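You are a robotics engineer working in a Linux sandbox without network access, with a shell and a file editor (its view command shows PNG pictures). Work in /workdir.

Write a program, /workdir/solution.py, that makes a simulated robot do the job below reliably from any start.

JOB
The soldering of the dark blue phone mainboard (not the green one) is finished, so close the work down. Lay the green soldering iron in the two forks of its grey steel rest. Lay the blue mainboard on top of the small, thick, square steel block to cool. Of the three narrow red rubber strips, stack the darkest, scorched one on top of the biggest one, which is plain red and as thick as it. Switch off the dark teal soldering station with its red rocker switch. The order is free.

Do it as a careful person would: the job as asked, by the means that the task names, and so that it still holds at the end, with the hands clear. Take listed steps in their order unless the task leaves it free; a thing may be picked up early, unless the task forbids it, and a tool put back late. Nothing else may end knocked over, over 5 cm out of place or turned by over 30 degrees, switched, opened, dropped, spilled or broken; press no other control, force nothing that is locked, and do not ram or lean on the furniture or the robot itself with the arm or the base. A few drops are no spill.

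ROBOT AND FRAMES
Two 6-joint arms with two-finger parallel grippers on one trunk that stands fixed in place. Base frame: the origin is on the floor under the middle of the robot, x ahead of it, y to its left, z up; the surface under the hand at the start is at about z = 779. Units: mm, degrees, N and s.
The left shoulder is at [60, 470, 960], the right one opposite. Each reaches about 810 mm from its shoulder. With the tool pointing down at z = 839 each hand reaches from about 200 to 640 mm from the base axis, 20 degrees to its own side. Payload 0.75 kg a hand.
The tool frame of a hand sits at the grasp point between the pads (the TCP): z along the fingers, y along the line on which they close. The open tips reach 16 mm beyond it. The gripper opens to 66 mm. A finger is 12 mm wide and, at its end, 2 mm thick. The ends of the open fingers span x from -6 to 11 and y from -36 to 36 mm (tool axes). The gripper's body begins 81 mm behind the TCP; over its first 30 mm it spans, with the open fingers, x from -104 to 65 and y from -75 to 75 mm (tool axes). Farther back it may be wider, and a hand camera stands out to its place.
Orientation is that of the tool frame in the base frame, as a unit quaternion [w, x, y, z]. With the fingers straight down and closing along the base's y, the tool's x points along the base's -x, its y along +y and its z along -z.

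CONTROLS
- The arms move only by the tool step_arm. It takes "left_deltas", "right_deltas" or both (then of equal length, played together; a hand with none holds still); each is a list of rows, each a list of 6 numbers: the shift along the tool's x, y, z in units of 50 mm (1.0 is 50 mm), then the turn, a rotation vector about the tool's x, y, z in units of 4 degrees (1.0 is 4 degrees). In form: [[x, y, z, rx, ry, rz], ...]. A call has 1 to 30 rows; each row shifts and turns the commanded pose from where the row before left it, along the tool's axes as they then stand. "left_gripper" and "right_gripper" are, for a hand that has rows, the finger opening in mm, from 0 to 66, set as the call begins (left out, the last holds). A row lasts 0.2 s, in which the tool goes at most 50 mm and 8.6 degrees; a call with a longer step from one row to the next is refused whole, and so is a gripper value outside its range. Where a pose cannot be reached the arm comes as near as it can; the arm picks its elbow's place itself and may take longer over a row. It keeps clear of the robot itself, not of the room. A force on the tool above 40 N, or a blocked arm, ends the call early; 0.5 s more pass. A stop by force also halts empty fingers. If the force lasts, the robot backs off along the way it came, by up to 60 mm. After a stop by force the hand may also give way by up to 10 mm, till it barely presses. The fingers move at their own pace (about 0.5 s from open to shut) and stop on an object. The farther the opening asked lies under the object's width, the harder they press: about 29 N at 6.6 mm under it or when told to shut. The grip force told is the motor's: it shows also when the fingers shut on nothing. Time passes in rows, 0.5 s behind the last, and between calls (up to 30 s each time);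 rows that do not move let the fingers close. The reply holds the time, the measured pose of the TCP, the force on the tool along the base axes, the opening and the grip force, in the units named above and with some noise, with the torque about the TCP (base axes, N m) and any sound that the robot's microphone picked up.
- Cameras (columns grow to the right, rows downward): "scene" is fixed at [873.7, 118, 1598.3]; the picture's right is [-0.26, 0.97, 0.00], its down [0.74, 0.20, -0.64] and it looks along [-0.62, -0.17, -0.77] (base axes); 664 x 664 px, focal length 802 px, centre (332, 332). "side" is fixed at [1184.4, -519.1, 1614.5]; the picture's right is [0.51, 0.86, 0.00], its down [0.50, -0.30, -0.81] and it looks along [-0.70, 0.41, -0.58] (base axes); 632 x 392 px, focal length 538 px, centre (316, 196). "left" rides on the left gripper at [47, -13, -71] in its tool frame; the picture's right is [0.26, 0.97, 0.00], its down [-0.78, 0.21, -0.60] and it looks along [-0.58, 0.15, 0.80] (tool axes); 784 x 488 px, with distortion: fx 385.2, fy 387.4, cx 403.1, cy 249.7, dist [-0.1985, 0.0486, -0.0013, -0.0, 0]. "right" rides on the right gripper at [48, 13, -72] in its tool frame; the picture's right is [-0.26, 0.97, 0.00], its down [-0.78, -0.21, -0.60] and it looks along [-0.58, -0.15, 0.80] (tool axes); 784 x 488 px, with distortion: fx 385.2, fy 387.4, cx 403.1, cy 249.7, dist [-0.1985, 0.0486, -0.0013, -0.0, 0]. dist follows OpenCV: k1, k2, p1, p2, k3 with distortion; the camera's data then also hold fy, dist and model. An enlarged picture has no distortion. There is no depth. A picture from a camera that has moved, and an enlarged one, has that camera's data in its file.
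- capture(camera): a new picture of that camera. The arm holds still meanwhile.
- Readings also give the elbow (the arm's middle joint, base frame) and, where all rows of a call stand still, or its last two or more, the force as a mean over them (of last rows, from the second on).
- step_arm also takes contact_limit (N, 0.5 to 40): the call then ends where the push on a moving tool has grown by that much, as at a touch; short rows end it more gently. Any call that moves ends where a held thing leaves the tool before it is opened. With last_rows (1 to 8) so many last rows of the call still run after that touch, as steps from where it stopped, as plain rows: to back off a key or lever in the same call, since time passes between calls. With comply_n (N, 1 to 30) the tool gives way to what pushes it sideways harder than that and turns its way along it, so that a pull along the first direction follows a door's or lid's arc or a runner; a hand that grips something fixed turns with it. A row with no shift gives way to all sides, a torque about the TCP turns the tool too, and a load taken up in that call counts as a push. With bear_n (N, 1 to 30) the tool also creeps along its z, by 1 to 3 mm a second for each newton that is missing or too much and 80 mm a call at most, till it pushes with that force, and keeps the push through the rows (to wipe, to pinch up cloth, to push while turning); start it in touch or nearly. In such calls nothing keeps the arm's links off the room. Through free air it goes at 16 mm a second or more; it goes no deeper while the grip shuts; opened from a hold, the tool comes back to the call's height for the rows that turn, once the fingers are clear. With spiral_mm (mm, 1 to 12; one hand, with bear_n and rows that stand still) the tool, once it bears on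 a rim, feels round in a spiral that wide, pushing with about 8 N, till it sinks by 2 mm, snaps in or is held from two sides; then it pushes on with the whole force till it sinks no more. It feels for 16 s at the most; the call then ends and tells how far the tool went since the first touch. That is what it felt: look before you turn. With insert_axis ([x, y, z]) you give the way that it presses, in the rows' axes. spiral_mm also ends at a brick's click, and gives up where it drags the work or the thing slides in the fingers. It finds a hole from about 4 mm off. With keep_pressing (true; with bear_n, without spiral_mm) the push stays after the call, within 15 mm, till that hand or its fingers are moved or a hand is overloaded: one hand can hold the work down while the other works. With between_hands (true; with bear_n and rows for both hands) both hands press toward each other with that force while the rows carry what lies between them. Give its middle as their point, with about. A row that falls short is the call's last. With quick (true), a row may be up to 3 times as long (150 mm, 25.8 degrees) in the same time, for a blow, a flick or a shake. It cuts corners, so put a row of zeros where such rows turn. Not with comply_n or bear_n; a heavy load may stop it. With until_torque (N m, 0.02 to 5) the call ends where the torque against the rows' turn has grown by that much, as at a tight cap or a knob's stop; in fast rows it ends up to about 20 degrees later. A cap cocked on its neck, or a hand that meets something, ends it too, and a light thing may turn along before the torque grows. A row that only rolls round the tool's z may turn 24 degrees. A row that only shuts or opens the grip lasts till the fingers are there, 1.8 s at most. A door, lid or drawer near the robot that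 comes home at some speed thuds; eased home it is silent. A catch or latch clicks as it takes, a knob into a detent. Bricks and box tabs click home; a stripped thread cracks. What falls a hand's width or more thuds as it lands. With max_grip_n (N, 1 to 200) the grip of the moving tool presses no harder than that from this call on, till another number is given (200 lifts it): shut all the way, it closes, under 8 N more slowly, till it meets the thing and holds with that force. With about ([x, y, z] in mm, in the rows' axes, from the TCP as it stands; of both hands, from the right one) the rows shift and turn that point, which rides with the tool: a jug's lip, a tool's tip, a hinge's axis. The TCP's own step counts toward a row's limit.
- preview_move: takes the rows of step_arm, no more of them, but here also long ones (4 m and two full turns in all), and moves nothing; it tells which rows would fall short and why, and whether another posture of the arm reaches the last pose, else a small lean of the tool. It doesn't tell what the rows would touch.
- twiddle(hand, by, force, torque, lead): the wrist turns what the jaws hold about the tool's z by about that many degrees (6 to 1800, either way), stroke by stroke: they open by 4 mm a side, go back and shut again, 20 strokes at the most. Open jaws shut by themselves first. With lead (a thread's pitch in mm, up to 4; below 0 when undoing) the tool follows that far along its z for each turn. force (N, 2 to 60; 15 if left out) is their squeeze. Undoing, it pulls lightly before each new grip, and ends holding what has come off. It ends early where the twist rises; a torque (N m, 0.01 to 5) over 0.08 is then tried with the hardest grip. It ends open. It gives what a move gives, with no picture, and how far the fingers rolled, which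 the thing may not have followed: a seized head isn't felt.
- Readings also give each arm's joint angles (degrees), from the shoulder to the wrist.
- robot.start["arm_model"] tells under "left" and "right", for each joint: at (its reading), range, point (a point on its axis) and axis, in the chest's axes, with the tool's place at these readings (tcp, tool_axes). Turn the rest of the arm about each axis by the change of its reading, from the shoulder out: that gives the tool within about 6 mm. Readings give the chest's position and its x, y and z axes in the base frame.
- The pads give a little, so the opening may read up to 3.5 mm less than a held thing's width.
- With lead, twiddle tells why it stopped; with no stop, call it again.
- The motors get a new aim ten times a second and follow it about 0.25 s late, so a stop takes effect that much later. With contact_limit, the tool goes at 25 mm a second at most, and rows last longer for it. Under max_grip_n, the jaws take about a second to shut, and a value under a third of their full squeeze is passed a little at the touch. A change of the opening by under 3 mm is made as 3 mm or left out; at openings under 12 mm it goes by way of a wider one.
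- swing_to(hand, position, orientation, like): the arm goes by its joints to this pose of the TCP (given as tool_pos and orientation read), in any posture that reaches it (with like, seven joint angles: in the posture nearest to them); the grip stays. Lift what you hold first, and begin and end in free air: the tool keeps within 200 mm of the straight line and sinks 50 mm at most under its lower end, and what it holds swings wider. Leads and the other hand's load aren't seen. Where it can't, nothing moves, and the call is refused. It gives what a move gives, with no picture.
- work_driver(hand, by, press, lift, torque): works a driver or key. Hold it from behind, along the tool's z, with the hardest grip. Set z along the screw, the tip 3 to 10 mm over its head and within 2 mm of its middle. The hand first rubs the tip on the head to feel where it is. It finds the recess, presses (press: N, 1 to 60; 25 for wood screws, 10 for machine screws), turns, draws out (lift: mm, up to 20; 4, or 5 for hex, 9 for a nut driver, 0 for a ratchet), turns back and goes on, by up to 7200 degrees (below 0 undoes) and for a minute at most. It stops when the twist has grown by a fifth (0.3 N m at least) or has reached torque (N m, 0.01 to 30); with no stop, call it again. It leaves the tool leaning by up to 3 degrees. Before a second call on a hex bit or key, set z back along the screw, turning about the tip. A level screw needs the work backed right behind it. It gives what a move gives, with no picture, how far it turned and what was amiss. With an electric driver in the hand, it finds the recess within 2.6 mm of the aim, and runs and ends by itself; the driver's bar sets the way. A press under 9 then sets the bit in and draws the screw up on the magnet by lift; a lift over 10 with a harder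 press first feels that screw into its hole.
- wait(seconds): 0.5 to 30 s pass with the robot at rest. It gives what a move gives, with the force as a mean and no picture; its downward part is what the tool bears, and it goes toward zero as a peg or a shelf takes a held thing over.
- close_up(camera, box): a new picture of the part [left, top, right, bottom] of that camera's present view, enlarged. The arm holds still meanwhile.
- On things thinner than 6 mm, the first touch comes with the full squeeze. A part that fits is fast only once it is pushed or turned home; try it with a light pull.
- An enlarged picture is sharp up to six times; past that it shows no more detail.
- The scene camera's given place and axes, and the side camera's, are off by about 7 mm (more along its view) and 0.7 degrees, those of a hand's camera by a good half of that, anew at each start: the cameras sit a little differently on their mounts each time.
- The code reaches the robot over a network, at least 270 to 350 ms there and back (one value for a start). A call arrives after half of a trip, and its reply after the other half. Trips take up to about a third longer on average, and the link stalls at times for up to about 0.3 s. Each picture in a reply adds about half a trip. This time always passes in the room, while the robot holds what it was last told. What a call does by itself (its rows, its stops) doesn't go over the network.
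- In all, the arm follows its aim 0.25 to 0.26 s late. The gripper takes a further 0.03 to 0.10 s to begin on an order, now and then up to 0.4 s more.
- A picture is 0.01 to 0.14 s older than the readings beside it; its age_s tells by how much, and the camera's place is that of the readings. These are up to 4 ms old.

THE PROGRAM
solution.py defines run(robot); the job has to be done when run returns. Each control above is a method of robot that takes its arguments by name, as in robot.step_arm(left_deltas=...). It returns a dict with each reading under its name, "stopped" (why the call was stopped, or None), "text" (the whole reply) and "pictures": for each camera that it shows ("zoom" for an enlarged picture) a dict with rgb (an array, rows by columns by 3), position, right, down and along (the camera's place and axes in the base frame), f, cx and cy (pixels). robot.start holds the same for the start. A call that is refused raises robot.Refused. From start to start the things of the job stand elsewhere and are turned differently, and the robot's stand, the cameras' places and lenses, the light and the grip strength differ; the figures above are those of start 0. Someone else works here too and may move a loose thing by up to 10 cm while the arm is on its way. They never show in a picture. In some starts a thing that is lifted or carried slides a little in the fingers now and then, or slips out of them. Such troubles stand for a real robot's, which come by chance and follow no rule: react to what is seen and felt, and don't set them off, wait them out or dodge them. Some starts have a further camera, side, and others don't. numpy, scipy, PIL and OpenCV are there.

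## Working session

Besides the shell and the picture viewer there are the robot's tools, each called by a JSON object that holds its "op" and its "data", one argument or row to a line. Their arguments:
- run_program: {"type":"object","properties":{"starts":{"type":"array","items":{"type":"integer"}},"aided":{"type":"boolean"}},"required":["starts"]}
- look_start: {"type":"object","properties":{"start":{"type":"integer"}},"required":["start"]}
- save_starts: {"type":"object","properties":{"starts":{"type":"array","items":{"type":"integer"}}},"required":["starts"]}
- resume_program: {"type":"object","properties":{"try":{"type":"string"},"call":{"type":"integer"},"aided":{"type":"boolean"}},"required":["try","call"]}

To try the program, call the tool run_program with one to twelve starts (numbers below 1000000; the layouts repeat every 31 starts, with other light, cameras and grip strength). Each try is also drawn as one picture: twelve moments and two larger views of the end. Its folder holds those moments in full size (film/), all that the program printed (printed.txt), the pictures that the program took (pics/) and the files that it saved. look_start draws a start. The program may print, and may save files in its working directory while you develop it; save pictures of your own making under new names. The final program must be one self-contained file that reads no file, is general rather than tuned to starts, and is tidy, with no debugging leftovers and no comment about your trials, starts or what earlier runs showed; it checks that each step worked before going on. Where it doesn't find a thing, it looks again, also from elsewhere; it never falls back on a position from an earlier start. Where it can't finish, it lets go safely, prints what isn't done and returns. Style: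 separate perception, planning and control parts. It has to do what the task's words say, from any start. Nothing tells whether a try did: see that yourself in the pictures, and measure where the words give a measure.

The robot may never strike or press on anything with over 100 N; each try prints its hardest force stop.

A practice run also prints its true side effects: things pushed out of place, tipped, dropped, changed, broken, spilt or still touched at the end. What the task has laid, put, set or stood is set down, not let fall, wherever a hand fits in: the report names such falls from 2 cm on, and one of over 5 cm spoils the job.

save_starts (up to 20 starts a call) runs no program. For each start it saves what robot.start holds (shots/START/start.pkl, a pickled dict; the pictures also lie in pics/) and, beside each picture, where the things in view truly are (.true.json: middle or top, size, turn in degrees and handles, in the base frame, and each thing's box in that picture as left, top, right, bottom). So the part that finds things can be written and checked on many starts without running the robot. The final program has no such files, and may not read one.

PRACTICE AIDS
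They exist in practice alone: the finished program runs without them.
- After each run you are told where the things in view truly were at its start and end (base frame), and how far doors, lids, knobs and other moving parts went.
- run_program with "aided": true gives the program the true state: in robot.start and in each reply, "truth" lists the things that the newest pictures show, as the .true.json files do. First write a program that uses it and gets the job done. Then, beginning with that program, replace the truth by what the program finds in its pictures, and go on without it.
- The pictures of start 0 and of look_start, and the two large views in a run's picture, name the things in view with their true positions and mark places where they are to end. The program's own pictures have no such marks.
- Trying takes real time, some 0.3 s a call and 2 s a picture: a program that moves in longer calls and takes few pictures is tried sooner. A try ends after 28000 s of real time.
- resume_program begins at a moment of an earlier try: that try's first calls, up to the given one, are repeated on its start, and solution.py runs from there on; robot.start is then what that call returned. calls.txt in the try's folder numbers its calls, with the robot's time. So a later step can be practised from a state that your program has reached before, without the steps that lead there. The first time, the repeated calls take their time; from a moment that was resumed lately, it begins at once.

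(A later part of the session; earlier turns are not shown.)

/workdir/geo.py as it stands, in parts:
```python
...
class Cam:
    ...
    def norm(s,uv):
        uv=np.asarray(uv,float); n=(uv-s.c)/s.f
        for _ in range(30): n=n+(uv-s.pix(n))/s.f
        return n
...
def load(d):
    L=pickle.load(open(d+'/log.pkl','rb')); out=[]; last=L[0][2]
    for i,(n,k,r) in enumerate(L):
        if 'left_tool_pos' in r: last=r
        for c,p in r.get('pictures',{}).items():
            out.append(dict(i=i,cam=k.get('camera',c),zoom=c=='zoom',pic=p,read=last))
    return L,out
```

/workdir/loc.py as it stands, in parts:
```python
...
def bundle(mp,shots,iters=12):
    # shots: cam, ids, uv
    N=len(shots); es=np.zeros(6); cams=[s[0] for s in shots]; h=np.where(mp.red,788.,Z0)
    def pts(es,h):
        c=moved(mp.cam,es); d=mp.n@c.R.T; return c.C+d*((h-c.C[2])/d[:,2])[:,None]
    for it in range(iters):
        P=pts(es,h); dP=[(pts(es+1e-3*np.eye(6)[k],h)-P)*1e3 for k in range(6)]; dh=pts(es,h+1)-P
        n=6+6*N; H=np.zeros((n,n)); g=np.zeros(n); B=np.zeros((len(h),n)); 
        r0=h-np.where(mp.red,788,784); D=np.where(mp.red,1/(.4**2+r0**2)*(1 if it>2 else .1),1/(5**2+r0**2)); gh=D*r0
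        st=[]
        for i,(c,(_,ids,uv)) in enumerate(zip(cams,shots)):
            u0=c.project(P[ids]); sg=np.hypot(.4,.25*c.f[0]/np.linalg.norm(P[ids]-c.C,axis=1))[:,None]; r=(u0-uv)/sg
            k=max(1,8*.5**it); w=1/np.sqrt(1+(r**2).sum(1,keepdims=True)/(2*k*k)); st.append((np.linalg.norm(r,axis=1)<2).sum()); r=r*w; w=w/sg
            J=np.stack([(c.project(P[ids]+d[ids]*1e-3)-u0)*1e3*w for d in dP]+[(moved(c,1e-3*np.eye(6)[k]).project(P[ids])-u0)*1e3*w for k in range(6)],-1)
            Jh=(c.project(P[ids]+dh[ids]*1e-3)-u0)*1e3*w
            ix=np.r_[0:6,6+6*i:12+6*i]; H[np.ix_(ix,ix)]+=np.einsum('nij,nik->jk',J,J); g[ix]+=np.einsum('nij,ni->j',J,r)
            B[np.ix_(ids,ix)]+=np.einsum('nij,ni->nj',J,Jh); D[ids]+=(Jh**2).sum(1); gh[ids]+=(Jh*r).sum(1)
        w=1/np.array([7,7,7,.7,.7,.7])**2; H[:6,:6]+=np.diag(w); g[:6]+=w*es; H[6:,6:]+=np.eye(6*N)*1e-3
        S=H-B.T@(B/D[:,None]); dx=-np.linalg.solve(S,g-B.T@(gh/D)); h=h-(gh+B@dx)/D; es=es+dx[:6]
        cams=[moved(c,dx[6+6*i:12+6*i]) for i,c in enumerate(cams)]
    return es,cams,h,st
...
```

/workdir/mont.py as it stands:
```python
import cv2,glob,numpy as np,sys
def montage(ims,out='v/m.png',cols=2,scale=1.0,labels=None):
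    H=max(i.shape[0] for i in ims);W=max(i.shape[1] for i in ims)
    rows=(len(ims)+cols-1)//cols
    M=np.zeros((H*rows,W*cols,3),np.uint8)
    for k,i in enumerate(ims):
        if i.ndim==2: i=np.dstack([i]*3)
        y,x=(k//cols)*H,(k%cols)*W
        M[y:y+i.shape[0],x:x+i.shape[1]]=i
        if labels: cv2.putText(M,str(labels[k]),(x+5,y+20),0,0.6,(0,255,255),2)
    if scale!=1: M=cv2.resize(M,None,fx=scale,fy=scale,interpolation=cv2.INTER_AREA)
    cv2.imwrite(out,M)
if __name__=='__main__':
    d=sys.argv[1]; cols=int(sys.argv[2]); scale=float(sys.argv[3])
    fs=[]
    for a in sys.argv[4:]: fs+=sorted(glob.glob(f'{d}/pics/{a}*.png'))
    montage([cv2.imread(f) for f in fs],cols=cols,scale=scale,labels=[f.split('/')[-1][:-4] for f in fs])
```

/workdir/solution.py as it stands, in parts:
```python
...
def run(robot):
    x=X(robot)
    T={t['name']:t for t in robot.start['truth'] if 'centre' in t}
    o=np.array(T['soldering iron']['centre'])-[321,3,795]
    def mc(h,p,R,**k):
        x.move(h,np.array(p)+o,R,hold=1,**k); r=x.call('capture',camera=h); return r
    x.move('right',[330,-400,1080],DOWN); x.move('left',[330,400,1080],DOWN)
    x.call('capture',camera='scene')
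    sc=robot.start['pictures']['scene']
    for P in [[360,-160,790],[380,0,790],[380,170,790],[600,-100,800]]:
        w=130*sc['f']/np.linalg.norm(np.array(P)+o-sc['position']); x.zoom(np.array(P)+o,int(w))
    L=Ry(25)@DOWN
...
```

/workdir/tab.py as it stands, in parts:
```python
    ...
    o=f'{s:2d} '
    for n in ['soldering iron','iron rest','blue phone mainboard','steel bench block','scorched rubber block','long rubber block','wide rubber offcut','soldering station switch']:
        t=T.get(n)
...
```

```bash
mkdir -p /workdir/src; cd /workdir/src; cat > 10_geometry.py <<'EOF'
"""Closes down a soldering bench: iron into its rest, strip onto strip, board onto block, station off.

Units are mm and degrees, in the robot's base frame. The parts, in order:
geometry, perception (where the hands are, where the things are), planning, control, the job.
"""
from dataclasses import dataclass, field, replace

import cv2
import numpy as np
from scipy.ndimage import map_coordinates
from scipy.optimize import least_squares
from scipy.spatial.transform import Rotation

HANDS = ("left", "right")
BENCH_Z = 780.0
MAT_Z = BENCH_Z + 3.0
PAD_Z = MAT_Z + 5.0
TIP = 16.0                              # the fingertips reach this far beyond the TCP
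OPEN = 66.0
UP = np.array([0.0, 0.0, 1.0])


class Failed(Exception):
    """A step did not work out."""


# ======================================================================================
# Geometry
# ======================================================================================

def turn(vector):
    """Rotation matrix of a rotation vector in degrees."""
    return cv2.Rodrigues(np.radians(np.asarray(vector, float)))[0]


def turn_vector(matrix):
    return Rotation.from_matrix(matrix).as_rotvec(degrees=True)


def wrap(angle, period=360.0):
    return (angle + period / 2) % period - period / 2


def direction(yaw):
    return np.array([np.cos(np.radians(yaw)), np.sin(np.radians(yaw)), 0.0])


def bearing(vector):
    return float(np.degrees(np.arctan2(vector[1], vector[0])))


def unit(vectors):
    return vectors / np.linalg.norm(vectors, axis=-1, keepdims=True)


@dataclass
class Pose:
    p: np.ndarray
    R: np.ndarray

    def __matmul__(self, other):
        return Pose(self.p + self.R @ other.p, self.R @ other.R)

    def inverse(self):
        return Pose(-self.R.T @ self.p, self.R.T)

    def outer(self, points):
        return np.asarray(points) @ self.R.T + self.p

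    def inner(self, points):
        return (np.asarray(points) - self.p) @ self.R

    def nudged(self, step):
        """Shifted by step[:3] and turned about its own origin by step[3:], in outer axes."""
        return Pose(self.p + step[:3], turn(step[3:]) @ self.R)

    def minus(self, other):
        return np.r_[self.p - other.p, turn_vector(self.R @ other.R.T)]

    def shifted(self, shift):
        return Pose(self.p + shift, self.R)


def tool_pose(position, heading, lean=0.0):
    """Fingers down, the hand's camera facing `heading`; `lean` swings the fingers that way."""
    return Pose(np.array(position, float),
                turn(heading * UP) @ turn([0, -lean, 0]) @ np.diag([-1.0, 1.0, -1.0]))


def nearest_rotation(columns):
    u, _, vt = np.linalg.svd(np.array(columns, float).T)
    return u @ vt


@dataclass
class View:
    """A picture with its camera. `hidden` marks the pixels that show the robot itself."""
    rgb: np.ndarray
    pose: Pose
    focal: np.ndarray
    centre: np.ndarray
    distortion: np.ndarray
    hidden: np.ndarray = None

    @classmethod
    def of(cls, picture):
        axes = nearest_rotation([picture["right"], picture["down"], picture["along"]])
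        return cls(np.ascontiguousarray(picture["rgb"]), Pose(np.array(picture["position"], float), axes),
                   np.array([picture["f"], picture.get("fy", picture["f"])]),
                   np.array([picture["cx"], picture["cy"]]),
                   np.array(picture.get("dist", np.zeros(5)), float))

    def at(self, pose):
        return replace(self, pose=pose)

    def pixels(self, slopes):
        x, y = slopes[..., 0], slopes[..., 1]
        k1, k2, p1, p2, k3 = self.distortion
        r2 = x * x + y * y
        gain = 1 + r2 * (k1 + r2 * (k2 + r2 * k3))
        bent = np.stack([x * gain + 2 * p1 * x * y + p2 * (r2 + 2 * x * x),
                         y * gain + 2 * p2 * x * y + p1 * (r2 + 2 * y * y)], -1)
        return bent * self.focal + self.centre

    def project(self, points):
        local = self.pose.inner(points)
        return self.pixels(np.clip(local[..., :2] / np.maximum(local[..., 2:], 1e-3), -3, 3))

    def rays(self, pixels):
        pixels = np.asarray(pixels, float)
        slopes = (pixels - self.centre) / self.focal
        for _ in range(25):
            slopes = slopes + (pixels - self.pixels(slopes)) / self.focal
        return unit(np.concatenate([slopes, np.ones_like(slopes[..., :1])], -1) @ self.pose.R.T)

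    def lift(self, points, z):
        """The points at height z that the camera sees in line with the given ones."""
        sight = np.asarray(points, float) - self.pose.p
        return self.pose.p + sight * ((np.asarray(z) - self.pose.p[2]) / sight[..., 2])[..., None]


class Chain:
    """The joints of one arm."""

    def __init__(self, model, chest):
        self.used = [i for i, axis in enumerate(model["axis"]) if np.any(axis)]
        self.home = np.array(model["at"])[self.used]
        self.limits = np.array(model["range"])[self.used]
        self.axes = unit(np.array(model["axis"])[self.used])
        self.pivots = np.array(model["point"])[self.used] + chest
        self.tool = Pose(np.array(model["tcp"]) + chest, nearest_rotation(model["tool_axes"]))

    def forward(self, joints):
        """The tool's pose, and the joints' pivots and axes."""
        link, pivots, axes = Pose(np.zeros(3), np.eye(3)), [], []
        for axis, pivot, angle in zip(self.axes, self.pivots, joints - self.home):
            pivots.append(link.outer(pivot))
            axes.append(link.R @ axis)
            rotation = turn(axis * angle)
            link = link @ Pose(pivot - rotation @ pivot, rotation)
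        return link @ self.tool, np.array(pivots), np.array(axes)

    def pose(self, joints):
        return self.forward(joints)[0]

    def jacobian(self, joints, point):
        _, pivots, axes = self.forward(joints)
        return np.r_[np.radians(np.cross(axes, point - pivots)).T, axes.T]

    def solve(self, goal, joints):
        """The joints nearest the given ones that bring the tool to `goal`, or None."""
        for _ in range(80):
            pose = self.pose(joints)
            error = goal.minus(pose)
            if np.abs(error).max() < 1e-3:
                inside = (joints > self.limits[:, 0] + 2) & (joints < self.limits[:, 1] - 2)
                return joints if inside.all() else None
            step = np.linalg.lstsq(self.jacobian(joints, pose.p), error, rcond=None)[0]
            joints = joints + step * min(1.0, 15 / np.abs(step).max())
        return None
EOF
cat > 20_hands.py <<'EOF'


# ======================================================================================
# Perception: where the hands truly are
# ======================================================================================

# One finger in tool axes, y counted outward from the face of its pad.
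FINGER_OUTLINE = np.array([[12.7, 14.9, -12], [7.9, 0, TIP], [-2.6, 0, 15.4], [-18.6, 4.4, -30]])
FINGER_PARTS = (
    np.array([[8, 0, TIP], [-3, 0, TIP], [14, 18, -17], [-40, 4, -60], [16, 14, -45], [-30, 30, -30]]),
    np.array([[21, 18, -19], [23, 24, -30], [23, 70, -30], [-40, 70, -10], [-40, 10, -60], [20, 16, -45]]),
)


def finger(points, opening, side):
    return (points + [0, opening / 2, 0]) * [1, side, 1]


def sample(image, pixels):
    return map_coordinates(image, [pixels[..., 1], pixels[..., 0]], order=1, mode="nearest")


def finger_mask(view, opening):
    """The pixels that the fingers cover; the view's pose is in tool axes."""
    mask = np.zeros(view.rgb.shape[:2], np.uint8)
    for side in (-1, 1):
        for part in FINGER_PARTS:
            local = view.pose.inner(finger(part, opening, side))
            hull = cv2.convexHull(np.float32(local[:, :2] / np.maximum(local[:, 2:], 5)))[:, 0]
            rim = np.concatenate([np.linspace(a, b, 30) for a, b in zip(hull, np.roll(hull, -1, 0))])
            cv2.fillPoly(mask, [np.int32(view.pixels(np.clip(rim, -1.6, 1.6)))], 1)
    return cv2.dilate(mask, np.ones((7, 7))) > 0


def fit_mount(views, opening):
    """The camera's true pose in tool axes, from the dark fingers' outline in several pictures."""
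    view = views[0]
    brightest = np.max([v.rgb.max(2) for v in views], 0).astype(np.float32) + 8
    shares = np.linspace(0.2, 0.95, 14), np.linspace(0.2, 0.8, 5), np.linspace(0.06, 0.9, 18)
    points, tangents = [], []
    for side in (-1, 1):
        corners = finger(FINGER_OUTLINE, opening, side)
        for a, b, share in zip(corners, corners[1:], shares):
            points += [a + s * (b - a) for s in share]
            tangents += [-side * unit(b - a)] * len(share)
    points, tangents = np.array(points), np.array(tangents)

    def outline(camera):
        pixels = camera.project(points)
        along = unit(camera.project(points + 0.1 * tangents) - pixels)
        return pixels, np.stack([along[:, 1], -along[:, 0]], -1)

    def misfit(step, found):
        camera = view.at(view.pose.nudged(step))
        planes = unit(np.cross(points - camera.pose.p, tangents))
        return view.focal[0] * (planes * (found @ camera.pose.R.T)).sum(1)

    grid = np.mgrid[-12:13, -12:13, -22:23:2].reshape(3, -1).T @ view.pose.R.T
    pixels, outward = view.project(points - grid[:, None]), 4 * outline(view)[1]
    soft = cv2.GaussianBlur(np.log(brightest), (0, 0), 2.5)
    contrast = np.clip(sample(soft, pixels + outward) - sample(soft, pixels - outward), -1, 1)
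    step = np.r_[grid[contrast.mean(1).argmax()], 0, 0, 0]
    sharp = cv2.GaussianBlur(brightest, (0, 0), 0.8)
    rows = np.arange(len(points))
    for span in (8, 4):
        pixels, outward = outline(view.at(view.pose.nudged(step)))
        offsets = np.arange(-span, span + 0.1, 0.25)
        scan, outward = pixels[:, None] + offsets[:, None] * outward[:, None], outward[:, None]
        rise = sample(sharp, scan + outward) - sample(sharp, scan - outward)
        relative = rise / sample(sharp, scan - 3 * outward)
        best = (rise * (np.abs(offsets - offsets[relative.argmax(1), None]) <= 1.5)).argmax(1)
        edge = scan[rows, best]
        good = (relative[rows, best] > 0.15) & (edge[:, 1] < len(sharp) - 5)
        found = view.rays(edge) @ view.pose.R
        step = least_squares(lambda s: np.r_[misfit(s, found)[good] / 0.5, s[:3] / 6, s[3:] / 0.45],
                             step, loss="soft_l1").x
    if (good & (np.abs(misfit(step, found)) < 1)).mean() < 0.7:
        return None
    return view.pose.nudged(step)


@dataclass
class Plan:
    """Pictures redrawn as seen from straight above: rows run along x, columns along y."""
    rgb: np.ndarray
    seen: np.ndarray
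    corner: np.ndarray
    cell: float
    eye: View

    @classmethod
    def of(cls, views, area, z, cell, reach=np.inf):
        """Later views are drawn over earlier ones; all must share one viewpoint."""
        x, y = np.meshgrid(np.arange(area[0], area[1], cell), np.arange(area[2], area[3], cell), indexing="ij")
        points = np.dstack([x, y, np.full(x.shape, float(z))])
        sight = points - views[0].pose.p
        distance = np.linalg.norm(sight, axis=2)
        rgb, seen = np.zeros(points.shape, np.uint8), np.zeros(x.shape, bool)
        for view in views:
            u, v = np.float32(view.project(points)).transpose(2, 0, 1)
            blur = 0.33 * cell * view.focal[0] / abs(sight[0, 0, 2])
            source = cv2.GaussianBlur(view.rgb, (0, 0), blur) if blur > 0.5 else view.rgb
            free = np.ones(source.shape[:2], np.uint8) if view.hidden is None else np.uint8(~view.hidden)
            free[[0, -1]] = free[:, [0, -1]] = 0
            good = (cv2.remap(free, u, v, cv2.INTER_NEAREST) > 0) & (sight @ view.pose.R[:, 2] > 0.5 * distance)
            good &= (distance < reach) & (-sight[..., 2] > 0.35 * distance)
            rgb[good] = cv2.remap(source, u, v, cv2.INTER_LINEAR)[good]
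            seen |= good
        return cls(rgb, seen, np.array([area[0], area[2], z], float), cell, views[0])

    def cells(self, points):
        return (np.asarray(points)[..., :2] - self.corner[:2]) / self.cell

    def points(self, cells):
        cells = np.asarray(cells, float)
        return self.corner + np.concatenate([cells * self.cell, np.zeros_like(cells[..., :1])], -1)

    def smooth(self, image, sigma):
        """Blurs over the seen cells only; sigma is in mm."""
        seen = np.float32(self.seen).reshape(self.seen.shape + (1,) * (image.ndim - 2))
        weight = cv2.GaussianBlur(seen, (0, 0), sigma / self.cell).reshape(seen.shape)
        return cv2.GaussianBlur(np.float32(image) * seen, (0, 0), sigma / self.cell) / (weight + 1e-4)

    def texture(self):
        root = np.sqrt(np.float32(self.rgb) + 4)
        return (self.smooth(root, 0.8 * self.cell) - self.smooth(root, 5 * self.cell)) * self.seen[..., None]


class Landmarks:
    """Distinct patches of the bench in the scene camera's pictures, to be found again by the hands."""
    HEIGHT = PAD_Z - 2
    COARSE, FINE = (2.0, 10, 32), (0.5, 12, 16)     # cell in mm; half patch and search in cells

    def __init__(self, views, area):
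        self.area, self.eye = area, views[0]
        self.plans = {cell: Plan.of(views, area, self.HEIGHT, cell) for cell, _, _ in (self.COARSE, self.FINE)}
        self.textures = {cell: plan.texture() for cell, plan in self.plans.items()}
        plan, texture = self.plans[self.FINE[0]], self.textures[self.FINE[0]]
        strength = sum(cv2.cornerMinEigenVal(layer, 13) for layer in cv2.split(texture))
        strength *= cv2.erode(np.uint8(plan.seen), np.ones((41, 41)), borderValue=0)
        rows, columns = np.array(strength.shape) // 16
        tiles = strength[:rows * 16, :columns * 16].reshape(rows, 16, columns, 16).swapaxes(1, 2)
        tiles = tiles.reshape(rows, columns, -1)
        peak = tiles.max(2)
        i, j = np.nonzero(peak > np.percentile(peak[peak > 0], 35))
        cells = (16 * np.c_[i, j] + np.c_[divmod(tiles.argmax(2)[i, j], 16)]) // 4 * 4
        self.points = plan.points(cells)
        self.on_pad = cv2.blur(np.float32(Colours(plan).red), (25, 25))[tuple(cells.T)] > 0.9

    def match(self, view, level, most):
        """Which landmarks the view shows, and at which pixels."""
        cell, half, search = level
        plan, rim = Plan.of([view], self.area, self.HEIGHT, cell, reach=450), half + search
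        texture = np.pad(plan.texture(), ((rim, rim), (rim, rim), (0, 0)))
        whole = np.pad(cv2.erode(np.uint8(plan.seen), np.ones((2 * half + 1,) * 2), borderValue=0), search)
        cells = np.rint(plan.cells(self.points)).astype(int)
        chosen = np.nonzero(((cells >= half) & (cells < np.array(plan.seen.shape) - half)).all(1))[0]
        chosen = chosen[whole[tuple(cells[chosen].T + search)] > 0]
        chosen = chosen[np.linspace(0, len(chosen) - 1, min(most, len(chosen))).astype(int)]
        found, places = [], []
        for k in chosen:
            i, j = cells[k]
            patch = self.textures[cell][i - half:i + half + 1, j - half:j + half + 1]
            score = cv2.matchTemplate(texture[i:i + 2 * rim + 1, j:j + 2 * rim + 1], patch, cv2.TM_CCOEFF_NORMED)
            peak = sharp_peak(score * whole[i:i + 2 * search + 1, j:j + 2 * search + 1])
            if peak is not None:
                found.append(k)
                places.append(plan.points(cells[k] + peak - search))
        return np.array(found, int), view.project(np.reshape(places, (-1, 3)))


def sharp_peak(score):
    """Where a correlation has its peak, to a fraction of a cell, if that is high and sharp."""
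    i, j = np.unravel_index(score.argmax(), score.shape)
    near = score[max(i - 1, 0):i + 2, max(j - 1, 0):j + 2]
    if score[i, j] < 0.55 or near.shape != (3, 3) or near.min() <= 0:
        return None
    mixed = (near[0, 2] + near[2, 0] - near[0, 0] - near[2, 2]) / 4
    bend = np.array([[2 * near[1, 1] - near[0, 1] - near[2, 1], mixed],
                     [mixed, 2 * near[1, 1] - near[1, 0] - near[1, 2]]])
    if np.linalg.eigvalsh(bend)[0] < 0.015:
        return None
    return [i, j] + np.linalg.solve(bend, [near[2, 1] - near[0, 1], near[1, 2] - near[1, 0]]) / 2


@dataclass
class Shot:
    hand: str
    joints: np.ndarray
    view: View
    marks: np.ndarray
    pixels: np.ndarray
    agreed: int = 0


class Localiser:
    """Adjusts the scene camera's pose, the joints' offsets, the landmarks' heights and the
    pose of every hand picture together, so that pictures and joint readings agree."""
    SCENE_ERROR = np.array([7, 7, 7, 0.7, 0.7, 0.7])
    OFFSET_ERROR = np.array([1, 1, 1, 3, 3, 3])
    SHOT_ERROR = np.array([0.8, 0.8, 0.8, 0.15, 0.15, 0.15])
    STEPS = 1e-3 * np.eye(6)

    def __init__(self, landmarks, chains):
        self.landmarks, self.chains = landmarks, chains
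        self.mounts, self.shots = {}, []
        self.offsets = {hand: np.zeros(6) for hand in HANDS}
        self.scene_step = np.zeros(6)
        self.rises = np.where(landmarks.on_pad, 0.0, MAT_Z + 1 - PAD_Z)

    def scene_pose(self):
        return self.landmarks.eye.pose.nudged(self.scene_step)

    def points(self, scene_step, rises):
        """The landmarks in space. Their rises over the pad scale with the camera's height."""
        told = self.landmarks.eye.pose
        eye = self.landmarks.eye.at(told.nudged(scene_step))
        heights = PAD_Z + rises * (eye.pose.p[2] - PAD_Z) / (told.p[2] - PAD_Z)
        return eye.lift(eye.pose.outer(told.inner(self.landmarks.points)), heights)

    def camera_pose(self, hand, joints):
        return self.chains[hand].pose(joints + self.offsets[hand]) @ self.mounts[hand]

    def on_map(self, view):
        """The view's camera in the frame of the landmarks, which is that of the scene camera as told."""
        told, true = self.landmarks.eye.pose, self.scene_pose()
        pose = told @ true.inverse() @ view.pose
        aim = view.lift(view.pose.p + view.rays(view.centre * [1, 0.5]), PAD_Z)
        mapped = told.outer(true.inner(aim))
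        stretch = (PAD_Z - told.p[2]) / (mapped[2] - told.p[2])
        return view.at(Pose(told.p + stretch * (pose.p - told.p), pose.R))

    def rough(self, view):
        """The view, moved so that its large features fall on the map's."""
        marks, pixels = self.landmarks.match(view, Landmarks.COARSE, 200)
        if len(marks) < 10:
            return None
        points = self.landmarks.points[marks]
        seen = view.lift(view.pose.p + view.rays(pixels), Landmarks.HEIGHT)
        good = cv2.estimateAffine2D(np.float32(points[:, :2]), np.float32(seen[:, :2]),
                                    ransacReprojThreshold=7.0)[1][:, 0] > 0
        if good.sum() < 10:
            return None
        points, pixels = points[good], pixels[good]
        spread = 4 * view.focal[0] / np.linalg.norm(points - view.pose.p, axis=1, keepdims=True)

        def misfit(step):
            errors = (view.at(view.pose.nudged(step)).project(points) - pixels) / spread
            return np.r_[errors.ravel(), step[:3] / 20, step[3:] / 5]
        return view.at(view.pose.nudged(least_squares(misfit, np.zeros(6), loss="cauchy").x))

    def add(self, hand, joints, view):
        """Takes in a hand's picture, and returns it as a shot with the camera's true pose."""
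        view = view.at(self.camera_pose(hand, joints))
        shot = Shot(hand, joints, view, np.zeros(0, int), np.zeros((0, 2)))
        known = any(s.hand == hand for s in self.shots)
        guess = self.on_map(view) if known else self.rough(self.on_map(view))
        if guess is None:
            return shot
        shot.marks, shot.pixels = self.landmarks.match(guess, Landmarks.FINE, 320)
        if len(shot.marks) < (40 if known else 80):
            return shot
        if not known:
            shot.view = view.at(view.pose.nudged(guess.pose.minus(self.on_map(view).pose)))
        self.shots.append(shot)
        self.adjust(4 if known else 10)
        return shot

    def adjust(self, rounds):
        """Gauss-Newton steps with soft limits on outliers; the heights are eliminated first."""
        size = 18 + 6 * len(self.shots)
        on_pad = self.landmarks.on_pad
        for left in range(rounds, 0, -1):
            softness = max(1.0, 1.6 ** (left - 4))
            points = self.points(self.scene_step, self.rises)
            moved = [self.points(self.scene_step + step, self.rises) for step in self.STEPS]
            raised = self.points(self.scene_step, self.rises + 1e-3)
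            prior = 1 / np.r_[self.SCENE_ERROR, self.OFFSET_ERROR, self.OFFSET_ERROR] ** 2
            normal, slope = np.diag(np.r_[prior, np.zeros(size - 18)]), np.zeros(size)
            slope[:18] = prior * np.r_[self.scene_step, self.offsets["left"], self.offsets["right"]]
            excess = self.rises - np.where(on_pad, 0, MAT_Z + 1 - PAD_Z)
            stiffness = 1 / (np.where(on_pad, 0.4 * softness, 5.0) ** 2 + excess ** 2)
            pull, coupling = stiffness * excess, np.zeros((len(points), size))
            for n, shot in enumerate(self.shots):
                view, k, own = shot.view, shot.marks, 18 + 6 * n + np.arange(6)
                pixels = view.project(points[k])
                noise = np.hypot(0.4, 0.25 * view.focal[0] / np.linalg.norm(points[k] - view.pose.p, axis=1))
                misses = np.linalg.norm(pixels - shot.pixels, axis=1) / noise
                shot.agreed = int((misses < 2).sum())
                weight = (1 / noise / np.sqrt(1 + 0.5 * (misses / softness) ** 2))[:, None]
                errors = (pixels - shot.pixels) * weight
                trials = [view.project(m[k]) for m in moved]
                trials += [view.at(view.pose.nudged(step)).project(points[k]) for step in self.STEPS]
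                by_pose = np.stack([(t - pixels) * 1e3 * weight for t in trials], -1)
                by_rise = (view.project(raised[k]) - pixels) * 1e3 * weight
                index = np.r_[0:6, own]
                normal[np.ix_(index, index)] += np.einsum("nij,nik->jk", by_pose, by_pose)
                slope[index] += np.einsum("nij,ni->j", by_pose, errors)
                coupling[np.ix_(k, index)] += np.einsum("nij,ni->nj", by_pose, by_rise)
                stiffness[k] += (by_rise ** 2).sum(1)
                pull[k] += (by_rise * errors).sum(1)

                arm = self.chains[shot.hand].jacobian(shot.joints + self.offsets[shot.hand], view.pose.p)
                by_joint = np.c_[-arm, np.eye(6)] / self.SHOT_ERROR[:, None]
                errors = view.pose.minus(self.camera_pose(shot.hand, shot.joints)) / self.SHOT_ERROR
                index = np.r_[6 + 6 * HANDS.index(shot.hand) + np.arange(6), own]
                normal[np.ix_(index, index)] += by_joint.T @ by_joint
                slope[index] += by_joint.T @ errors
            step = -np.linalg.solve(normal - coupling.T @ (coupling / stiffness[:, None]),
                                    slope - coupling.T @ (pull / stiffness))
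            self.rises -= (pull + coupling @ step) / stiffness
            scene, left_arm, right_arm, *shots = step.reshape(-1, 6)
            self.scene_step += scene
            self.offsets["left"] += left_arm
            self.offsets["right"] += right_arm
            for shot, change in zip(self.shots, shots):
                shot.view = shot.view.at(shot.view.pose.nudged(change))
EOF
cat > 30_things.py <<'EOF'


class Colours:
    def __init__(self, plan):
        hue, saturation, value = cv2.split(np.float32(cv2.cvtColor(plan.rgb, cv2.COLOR_RGB2HSV_FULL)))
        hue *= 360 / 256
        self.red = (np.abs(wrap(hue - 8)) < 22) & (saturation > 110) & plan.seen
EOF
cd ..; cat > tloc.py <<'EOF'
import glob,sys,time,pickle
exec(''.join(open(f).read() for f in sorted(glob.glob('src/[123]*.py'))))
from geo import load,R_of
np.set_printoptions(linewidth=200,suppress=True,precision=1)
for s in sys.argv[2:]:
    L,P=load(f'runs/005_start{s}'); st=L[0][2]; t0=time.time()
    chains={h:Chain(st['arm_model'][h],np.array(st['chest position'])) for h in HANDS}
    lm=Landmarks([View.of(p['pic']) for p in P if p['cam']=='scene' and p['i']>0],[200,700,-350,350]); loc=Localiser(lm,chains)
    jt=lambda p,h:np.array(p['read'][h+'_joint angles'])[chains[h].used]
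    shots=[]
    for h in ['right','left']:
        Q=[p for p in P if p['cam']==h and p['read'][h+'_grip_width']>65]
        vs=[View.of(p['pic']) for p in Q[:5]]; vs[0]=vs[0].at(chains[h].pose(jt(Q[0],h)).inverse()@vs[0].pose)
        loc.mounts[h]=fit_mount(vs,66)
        for p in P:
            if p['cam']!=h: continue
            v=View.of(p['pic']); v.hidden=finger_mask(v.at(loc.mounts[h]),p['read'][h+'_grip_width'])
            pre=loc.camera_pose(h,jt(p,h)); sh=loc.add(h,jt(p,h),v); shots.append((p['i'],sh,sh.view.pose.minus(pre)))
    print(s,'time',round(time.time()-t0),loc.scene_step,loc.offsets)
    E={h:[] for h in HANDS}
    for i,sh,d in shots:
        tool=sh.view.pose@loc.mounts[sh.hand].inverse(); e=tool.minus(chains[sh.hand].pose(sh.joints+loc.offsets[sh.hand])); E[sh.hand].append(e)
        if sys.argv[1]=='v': print(sh.hand,i,sh.agreed,len(sh.marks),tool.p.round(),e,d)
    for h in HANDS: print('  ',h,np.std(E[h],0).round(2),np.abs(E[h]).max(0),[sh.agreed for _,sh,_ in shots if sh.hand==h])
    pickle.dump((loc.scene_pose().__dict__,[(i,sh.hand,sh.view.pose.__dict__,sh.view.hidden) for i,sh,_ in shots]),open(f'cams{s}.pkl','wb'))
EOF
python3 tloc.py v 0 > /tmp/a.txt & python3 tloc.py q 1 2 7; wait; cat /tmp/a.txt;  python3 tloc.py q 16 & python3 tloc.py q 27; wait
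```

```text
1 time 21 [ 2.7 -3.5  2.3 -0.5 -0.2  0.5] {'left': array([-1.8, -0.2,  0.6,  3.3,  1. ,  2.3]), 'right': array([ 0.9, -0. ,  0.5, -1.3, -1.5,  3.3])}
   left [0.5 1.  0.6 0.1 0.1 0.1] [1.  1.5 1.4 0.2 0.2 0.2] [180, 149, 135, 143, 139, 177, 145, 147, 149, 146, 167, 168, 144]
   right [0.5 0.7 0.5 0.1 0.1 0.1] [1.3 1.2 1.  0.1 0.1 0.2] [119, 55, 104, 139, 108, 76, 76, 103, 64, 0, 59, 44, 0, 0]
2 time 16 [ 7.9  5.6  5.5  0.3 -0.5  0.5] {'left': array([ 0.7, -0.2,  0.5, -1.7, -0.8, -2.1]), 'right': array([-1. , -0.2,  0.2,  2.6,  0.4, -2.3])}
   left [0.3 0.3 0.3 0.1 0.1 0.1] [0.5 0.6 0.6 0.1 0.1 0.1] [164, 146, 147, 127, 107, 132, 115, 117, 92, 100, 124, 171, 132]
   right [0.6 0.3 0.5 0.1 0.1 0.1] [1.2 0.7 0.9 0.3 0.1 0.2] [121, 73, 116, 125, 100, 94, 102, 77, 63, 60, 30, 42, 35, 0]
7 time 17 [ 5.5  4.9  0.2 -0.2  0.4  0.2] {'left': array([ 0.8,  0. ,  0.1, -2.2, -2.3, -3.8]), 'right': array([ 0.3,  0.2, -0.3, -0.3, -1.8,  0.3])}
   left [0.4 0.3 0.4 0.1 0.1 0.1] [0.8 0.8 0.8 0.1 0.2 0.1] [134, 104, 131, 84, 84, 108, 96, 105, 64, 77, 105, 115, 111]
   right [0.8 1.3 0.5 0.  0.1 0.2] [1.9 3.7 1.5 0.1 0.1 0.4] [114, 65, 95, 0, 142, 108, 120, 107, 101, 90, 66, 63, 0, 0]
0 time 20 [ 6.  -3.9  1.1  0.7  0.6 -0.7] {'left': array([ 1.9,  0.2, -0. , -4. , -1.7,  3.5]), 'right': array([-0.7,  0.2, -0.4,  0.8,  1.7, -0.9])}
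right 0 79 89 [ 282.  -72. 1055.] [ 0.2  0.7 -0.8  0.1  0.1 -0. ] [-2.5 -2.7 -0.1 -0.8  1.5  0.8]
right 9 43 59 [ 369. -165.  985.] [-0.2  0.5  0.3  0.1  0.  -0.1] [-1.  -0.4  2.1 -0.  -0.1  0.3]
right 11 85 101 [371. -65. 985.] [ 0.1  1.   0.4  0.3 -0.1  0. ] [ 1.  -0.9  0.2  0.2 -0.1  0.1]
right 13 73 80 [370. -64. 985.] [-0.4 -0.6 -0.5 -0.1  0.1 -0.2] [ 0.4 -1.1 -0.9 -0.2  0.1 -0.2]
right 15 58 72 [ 328. -131.  891.] [-0.1 -0.2 -0.3 -0.1  0.1  0. ] [ 0.2 -0.8 -0.7 -0.1 -0.   0.1]
right 17 54 65 [ 320. -140.  860.] [-0.1 -0.3  0.  -0.   0.1  0.1] [ 0.2 -0.4 -0.  -0.   0.1  0.1]
right 19 74 80 [ 320. -139.  842.] [ 0.1  0.1 -0.3 -0.   0.   0. ] [ 0.4  0.1 -0.2 -0.   0.   0. ]
right 21 71 80 [ 315. -144.  888.] [ 0.3 -0.5  0.5 -0.   0.   0.1] [ 0.6 -0.5  0.7 -0.   0.   0.1]
right 23 28 41 [ 341. -274.  894.] [ 0.2 -0.   0.3 -0.  -0.   0.1] [ 0.4  0.5  0.3  0.  -0.1 -0. ]
right 25 0 39 [ 343. -269.  866.] [-1.9  2.2 -0.2  0.  -0.   0.5] [0. 0. 0. 0. 0. 0.]
right 27 0 34 [ 338. -273.  890.] [-1.8  2.1 -0.3  0.  -0.   0.5] [0. 0. 0. 0. 0. 0.]
right 29 45 63 [ 513. -238.  962.] [-0.4  0.1  0.6 -0.2  0.  -0.2] [-0.3  0.5  0.8 -0.2  0.  -0.2]
right 31 0 6 [ 564. -232.  904.] [-2.2  4.   0.1 -0.  -0.   0.5] [0. 0. 0. 0. 0. 0.]
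right 33 0 6 [ 585. -234.  862.] [-2.2  4.2  0.1 -0.  -0.   0.5] [0. 0. 0. 0. 0. 0.]
left 0 144 162 [ 312.  170. 1079.] [-0.3 -0.7  0.5 -0.1 -0.  -0. ] [-2.8 -8.7 -4.3  1.2 -4.2  2. ]
left 37 154 171 [392. 218. 977.] [-0.3 -0.7  0.4 -0.1  0.1  0. ] [ 1.4  0.7 -0.5 -0.2  0.2 -0. ]
left 39 138 160 [391.  94. 976.] [-0.3 -0.3  0.7 -0.  -0.1 -0. ] [ 0.1  0.1  0.   0.  -0.2 -0. ]
left 41 100 122 [363.  94. 886.] [ 0.5  0.  -0.3  0.  -0.   0. ] [ 0.9  0.4 -0.8  0.1 -0.  -0. ]
left 43 107 129 [365.  87. 855.] [ 0.5  0.2 -0.6  0.  -0.   0. ] [ 0.6  0.5 -0.9  0.1 -0.   0. ]
left 45 128 151 [365.  86. 832.] [ 0.7  0.1 -0.1  0.1 -0.   0. ] [ 0.7  0.3 -0.1  0.1 -0.1 -0. ]
left 47 80 94 [328. 128. 869.] [ 0.  -0.  -0.5  0.  -0.1 -0. ] [-0.2  0.2 -0.7  0.1 -0.1 -0.1]
left 49 91 100 [328. 126. 839.] [ 0.7  0.2 -0.3  0.1 -0.   0. ] [ 0.5  0.3 -0.2  0.1  0.   0. ]
left 51 65 81 [335. 210. 873.] [-0.3  0.5 -0.4  0.1  0.   0. ] [-0.7  0.7 -0.6  0.   0.   0. ]
left 53 60 76 [336. 208. 849.] [ 0.3  0.1 -0.4  0.  -0.   0.1] [ 0.1  0.  -0.5  0.  -0.   0.1]
left 55 146 167 [419. 218. 881.] [-0.3  0.5  0.2  0.1  0.   0. ] [-0.3  0.4  0.3  0.   0.1  0. ]
left 57 161 190 [446. 217. 872.] [-0.3  0.1 -0.  -0.   0.   0. ] [-0.4  0.2  0.  -0.   0.   0. ]
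left 59 126 150 [449. 215. 840.] [-0.7 -0.7  0.2 -0.1 -0.1 -0.1] [-1.  -0.5  0.3 -0.1 -0.1 -0.1]
   left [0.4 0.4 0.4 0.1 0.1 0. ] [0.7 0.7 0.7 0.1 0.1 0.1] [144, 154, 138, 100, 107, 128, 80, 91, 65, 60, 146, 161, 126]
   right [0.9 1.5 0.4 0.1 0.  0.3] [2.2 4.2 0.8 0.3 0.1 0.5] [79, 43, 85, 73, 58, 54, 74, 71, 28, 0, 0, 45, 0, 0]
16 time 24 [-5.6 -3.6  2.3 -0.1 -0.3  0.9] {'left': array([-1. , -0.1,  0.2,  1.8,  2. , -0.5]), 'right': array([ 2.9,  0.2, -0. , -6.3, -0.3,  2.7])}
   left [0.4 0.4 0.5 0.1 0.1 0. ] [0.7 0.9 1.1 0.2 0.1 0.1] [195, 145, 131, 126, 128, 155, 133, 140, 126, 133, 181, 178, 176]
   right [1.7 2.7 0.3 0.1 0.1 0.3] [4.6 7.8 0.6 0.2 0.1 0.8] [157, 29, 109, 119, 98, 100, 105, 89, 70, 45, 61, 37, 0, 0]
27 time 24 [  5.3 -13.5   2.3   0.3   0.5  -0.4] {'left': array([-0.1, -0.2,  0.6,  0.7, -2.3, -2.8]), 'right': array([ 0. , -0.2,  0.4, -0.3, -1.4,  4.6])}
   left [0.3 0.3 0.3 0.1 0.1 0. ] [0.6 0.6 0.6 0.1 0.2 0.1] [125, 99, 102, 93, 82, 105, 84, 105, 71, 74, 91, 107, 96]
   right [1.2 1.8 0.3 0.1 0.  0.2] [3.3 5.2 0.9 0.1 0.  0.6] [90, 43, 82, 79, 80, 79, 97, 68, 50, 49, 24, 23, 0, 0]
```

```bash
cd /workdir/src; cat > 50_control.py <<'EOF'


# ======================================================================================
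# Control
# ======================================================================================

class Arm:
    """Moves one arm to true poses, leading each joint by as much as its friction holds it back."""
    FRICTION = np.array([0.2, 1.05, 0.55, 0.15, 0.3, 0.2])
    SAG = np.array([0.0, -0.45, 0.0, 0.0, -0.05, 0.0])

    def __init__(self, robot, hand):
        self.robot, self.hand = robot, hand
        self.chain = Chain(robot.start["arm_model"][hand], np.array(robot.start["chest position"]))
        self.offsets = np.zeros(6)
        self.read(robot.start)
        self.aim, self.sag = self.joints.copy(), self.SAG.copy()

    def read(self, reply):
        self.joints = np.array(reply[f"{self.hand}_joint angles"])[self.chain.used]
        self.opening = reply[f"{self.hand}_grip_width"]
        self.squeeze = reply[f"{self.hand}_grip_force"]

    @property
    def pose(self):
        return self.chain.pose(self.joints + self.offsets)

    def joints_for(self, goal):
        """The true joint angles at `goal` with the elbow up and the wrist unflipped, or None."""
        sight = bearing(goal.p - self.chain.pivots[0]) - bearing(self.chain.tool.p - self.chain.pivots[0])
        seed = self.chain.home.copy()
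        seed[0] += wrap(sight) * self.chain.axes[0, 2]
        twist = turn_vector(goal.R @ self.chain.pose(seed).R.T)[2]
        seed[5] = wrap(seed[5] + twist * np.sign(self.chain.axes[5, 2]))
        return self.chain.solve(goal, seed)

    def reaches(self, goal):
        joints = self.joints_for(goal)
        return joints is not None and joints[2] > 22 and abs(joints[5]) < 165

    @staticmethod
    def between(start, end, share):
        """The pose part of the way from `start` to `end`; the heading never passes through 180."""
        swing = bearing(-end.R[:, 0]) - bearing(-start.R[:, 0])
        rest = turn_vector(start.R.T @ turn(-swing * UP) @ end.R)
        return Pose(start.p + share * (end.p - start.p), turn(share * swing * UP) @ start.R @ turn(share * rest))

    def rows(self, aim, pace):
        start, end = self.chain.pose(self.aim), self.chain.pose(aim)
        angle = 50 * np.linalg.norm(self.between(start, end, 0.02).minus(start)[3:])
        count = int(np.ceil(max(np.linalg.norm(end.p - start.p) / pace, angle / min(7.5, pace / 3), 1)))
        shares = np.linspace(0, 1, count + 1)
        if count > 2:
            shares = np.r_[shares[:-1], 1 - np.array([0.45, 0.15, 0]) / count]
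        poses = [self.between(start, end, share) for share in shares]
        steps = [a.inverse() @ b for a, b in zip(poses, poses[1:])]
        return [np.r_[step.p / 50, turn_vector(step.R) / 4].tolist() for step in steps]

    def send(self, rows, **options):
        """Plays the rows; False if the robot cut them short."""
        for first in range(0, len(rows), 30):
            reply = self.robot.step_arm(**{f"{self.hand}_deltas": rows[first:first + 30]}, **options)
            self.read(reply)
            if reply["stopped"] or "out of reach" in reply["text"]:
                self.aim, self.sag = self.joints + self.SAG, self.SAG.copy()
                return False
        return True

    def move(self, goal, pace=35.0, opening=None, free=True):
        """One straight move at `pace` mm a row. In a free move the lead is learnt anew."""
        target = self.joints_for(goal)
        if target is None:
            raise Failed(f"the {self.hand} hand cannot reach {goal.p.round()}")
        before = self.joints
        travel = target - self.offsets - before
        nearly = self.chain.solve(self.between(self.pose, goal, 0.9), target)
        sense = np.sign(travel if nearly is None else target - nearly)
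        lead = np.where(np.abs(travel) > 0.08, self.sag + sense * self.FRICTION, self.aim - before)
        aim = target - self.offsets + lead
        options = {} if opening is None else {f"{self.hand}_gripper": float(opening)}
        if not self.send(self.rows(aim, pace), **options):
            return False
        self.aim = aim
        if free:
            lag = aim - self.joints - self.sag
            slid = (self.joints - before) * sense > 0.15
            beyond = lag - np.clip(lag, -self.FRICTION, self.FRICTION)
            self.sag += np.where(slid, 0.7 * (lag - sense * self.FRICTION), beyond)
        return True

    def settle(self, goal, pace=20.0, opening=None, within=1.0):
        """Moves to `goal` and corrects until the fingertips are over it and level."""
        for _ in range(4):
            self.move(goal, pace, opening)
            error = goal.minus(self.pose)
            tips = goal.outer(TIP * UP) - self.pose.outer(TIP * UP)
            if np.hypot(*tips[:2]) < within and abs(tips[2]) < 3 * within and np.abs(error[3:]).max() < 0.8 * within:
                break
            pace, opening = 6.0, None

    def grip(self, opening, force=200.0):
        options = {f"{self.hand}_gripper": float(opening), "max_grip_n": force}
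        self.send([[0.0] * 6] * 2, **options)
EOF
cat > 90_aided.py <<'EOF'


def run(robot):
    arms={h:Arm(robot,h) for h in HANDS}
    def T(name):
        return [t for t in robot.truth if t['name']==name and 'centre' in t][0]
    def show(name):
        t=T(name); note('   ',name,t['centre'],t.get('yaw'),t.get('tilt'),t.get('foot_top_z'),t.get('now'))
    for h,s in(('left',1),('right',-1)): arms[h].move(tool_pose([250,s*620,1120],-s*0),45)
    sv=[View.of(robot.capture(camera='scene')['pictures']['scene'])]
    o=np.array(T('soldering iron')['centre'])-[321,3,795]
    for P in [[360,-160,790],[380,0,790],[380,170,790],[600,-100,800]]:
        u,v=sv[0].project(np.array(P)+o); w=130*sv[0].focal[0]/np.linalg.norm(np.array(P)+o-sv[0].pose.p); u,v=np.clip([u,v],w,664-w)
        sv.append(View.of(robot.close_up(camera='scene',box=[int(u-w),int(v-w),int(u+w),int(v+w)])['pictures']['zoom']))
    loc=Localiser(Landmarks(sv,[200,700,-350,350]),{h:a.chain for h,a in arms.items()})
    for h,a in arms.items(): a.offsets=loc.offsets[h]
    def cap(a): return View.of(robot.capture(camera=a.hand)['pictures'][a.hand])
    def add(a,j,v,w):
        v.hidden=finger_mask(v.at(loc.mounts[a.hand]),w); s=loc.add(a.hand,j,v); note('  shot',a.hand,s.agreed,len(s.marks),s.view.pose.minus(loc.camera_pose(a.hand,j))); return s
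    def look(a): return add(a,a.joints,cap(a),a.opening)
    def survey(a,poses):
        S=[]
        for p in poses: a.move(p); S.append((a.joints,cap(a)))
        vs=[v for _,v in S]; loc.mounts[a.hand]=fit_mount([vs[0].at(a.chain.pose(S[0][0]).inverse()@vs[0].pose)]+vs[1:],66)
        for j,v in S: add(a,j,v,66)
    L,R=arms['left'],arms['right']
    R.move(tool_pose(np.array([340,-150,1000])+o,40))
    survey(R,[tool_pose(np.array([340,-110,930])+o,70),tool_pose(np.array([330,-30,890])+o,80),tool_pose(np.array([320,-10,910])+o,30)])
    def rep(a,g,tag): note(tag,g.minus(a.pose),a.opening,a.squeeze)
    def pick(a,name,grasp,opening,force):
        up=grasp.shifted(35*UP); a.move(up.shifted(35*UP),opening=opening); a.settle(up); rep(a,up,'pre'); look(a); show(name)
        a.move(grasp.shifted(12*UP),6); rep(a,grasp.shifted(12*UP),'mid'); a.move(grasp,3,free=False); rep(a,grasp,'down'); a.grip(0,force); rep(a,grasp,'shut'); look(a); show(name)
        a.move(grasp.shifted(45*UP),8); rep(a,grasp.shifted(45*UP),'lift'); look(a); show(name)
    def place(a,name,put,opening,hi=40):
        a.move(put.shifted(hi*UP),20); rep(a,put.shifted(hi*UP),'over'); a.settle(put.shifted((hi-15)*UP)); rep(a,put.shifted((hi-15)*UP),'over2'); look(a); show(name)
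        a.move(put.shifted(10*UP),5); a.move(put,3,free=False); rep(a,put,'put'); look(a); show(name); a.grip(opening); show(name)
        a.move(put.shifted(60*UP),10); look(a); show(name)
    t=T('soldering iron'); hd=t['yaw']+180; c=np.array(t['centre'])-29*direction(hd)
    g=tool_pose([c[0],c[1],PAD_Z+TIP+0.5],hd); g=g.shifted(-g.R[:,0]*2.6)
    pick(R,'soldering iron',g,34,200)
    R.move(g.shifted(55*UP),10)
    t=T('iron rest'); g=tool_pose([t['centre'][0],t['centre'][1],804+TIP-1],t['yaw']+90); g=g.shifted(-g.R[:,0]*2.6)
    place(R,'soldering iron',g,30,42)
    t=T('soldering station switch'); c=np.array(t['pivot'])+[-6,0,7]
    g=tool_pose(c,28,25); g=g.shifted(-g.R@[7.9,0,16])
    R.move(tool_pose(g.p+[-120,-30,80],28,10),opening=66); look(R); R.move(g.shifted(55*UP)); look(R); R.settle(g.shifted(22*UP),opening=0); rep(R,g.shifted(22*UP),'sw'); look(R)
    R.move(g.shifted(6*UP),4); rep(R,g.shifted(6*UP),'sw')
    for d in(2,5,8,11):
        R.move(g.shifted(-d*UP),3,free=False); rep(R,g,'press'); note(robot.last['right_ft_force'],[l for l in robot.last['text'].split('\n') if 'sound' in l or 'hear' in l]); look(R); show('soldering station switch')
        if T('soldering station switch')['now']<0: break
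    R.move(g.shifted(50*UP),10,opening=None); R.grip(66); look(R)
    R.move(tool_pose([330,-450,1050],0))
    L.move(tool_pose(np.array([340,200,1020])+o,-20))
    survey(L,[tool_pose(np.array([320,160,930])+o,0),tool_pose(np.array([380,190,900])+o,-70),tool_pose(np.array([340,90,890])+o,45)])
    t=T('scorched rubber block'); hd=t['yaw']+180; c=np.array(t['centre'])-33*direction(hd)
    g=tool_pose([c[0],c[1],PAD_Z+TIP+0.5],hd); g=g.shifted(-g.R[:,0]*2.6)
    pick(L,'scorched rubber block',g,42,200)
    t=T('long rubber block'); hd=t['yaw']; c=np.array(t['centre'])-33*direction(hd)
    g=tool_pose([c[0],c[1],790+TIP],hd); g=g.shifted(-g.R[:,0]*2.6)
    place(L,'scorched rubber block',g,40,45)
    t=T('blue phone mainboard'); hd=t['yaw']; c=np.array(t['centre'])
    g=tool_pose([c[0],c[1],PAD_Z+TIP-1],hd); g=g.shifted(-g.R[:,0]*2.6)
    pick(L,'blue phone mainboard',g,58,15)
    t=T('steel bench block'); c=np.array(t['centre'])
    g=tool_pose([c[0],c[1],803+TIP-1],hd); g=g.shifted(-g.R[:,0]*2.6)
    place(L,'blue phone mainboard',g,56,35)
    L.move(tool_pose([330,450,1050],0)); robot.capture(camera='scene')
EOF
cat > 99_log.py <<'EOF'


import pickle as _pickle, traceback as _tb
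np.set_printoptions(linewidth=200, suppress=True, precision=1)
_NOTES = open("notes.txt", "w")
_LOG = []
def note(*a):
    print(len(_LOG) - 1, *a, file=_NOTES, flush=True)
class _Tap:
    def __init__(s, r):
        s._r = r; s.start = r.start; s.Refused = r.Refused; s.truth = r.start.get("truth"); s.last = r.start
        _LOG.append(("start", {}, r.start))
    def __getattr__(s, n):
        def f(**k):
            r = getattr(s._r, n)(**k); _LOG.append((n, k, r)); s.last = r
            if r.get("truth"): s.truth = r["truth"]
            if r.get("stopped") or "out of reach" in r["text"]: note("STOP", r.get("stopped"), [l for l in r["text"].split("\n") if "reach" in l])
            return r
        return f
_run = run
def run(robot):
    try:
        _run(_Tap(robot))
    except Exception:
        note(_tb.format_exc()); raise
    finally:
        for n, k, r in _LOG:
            for p in r.get("pictures", {}).values():
                p["rgb"] = cv2.imencode(".png", np.ascontiguousarray(p["rgb"]))[1]
        _pickle.dump(_LOG, open("log.pkl", "wb"))
EOF
cd ..; sed -i "s|    L=pickle.load(open(d+'/log.pkl','rb')); out=\[\]; last=L\[0\]\[2\]|    L=pickle.load(open(d+'/log.pkl','rb')); out=[]; last=L[0][2]\n    for n,k,r in L:\n        for p in r.get('pictures',{}).values():\n            if p['rgb'].ndim<3: p['rgb']=cv2.imdecode(p['rgb'],1)|" geo.py; cat src/10* src/20* src/30* src/50* src/90* src/99* > solution.py; df -h . | tail -1
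```

```text
/dev/vda        252G  2.1G   80G   3% /
```

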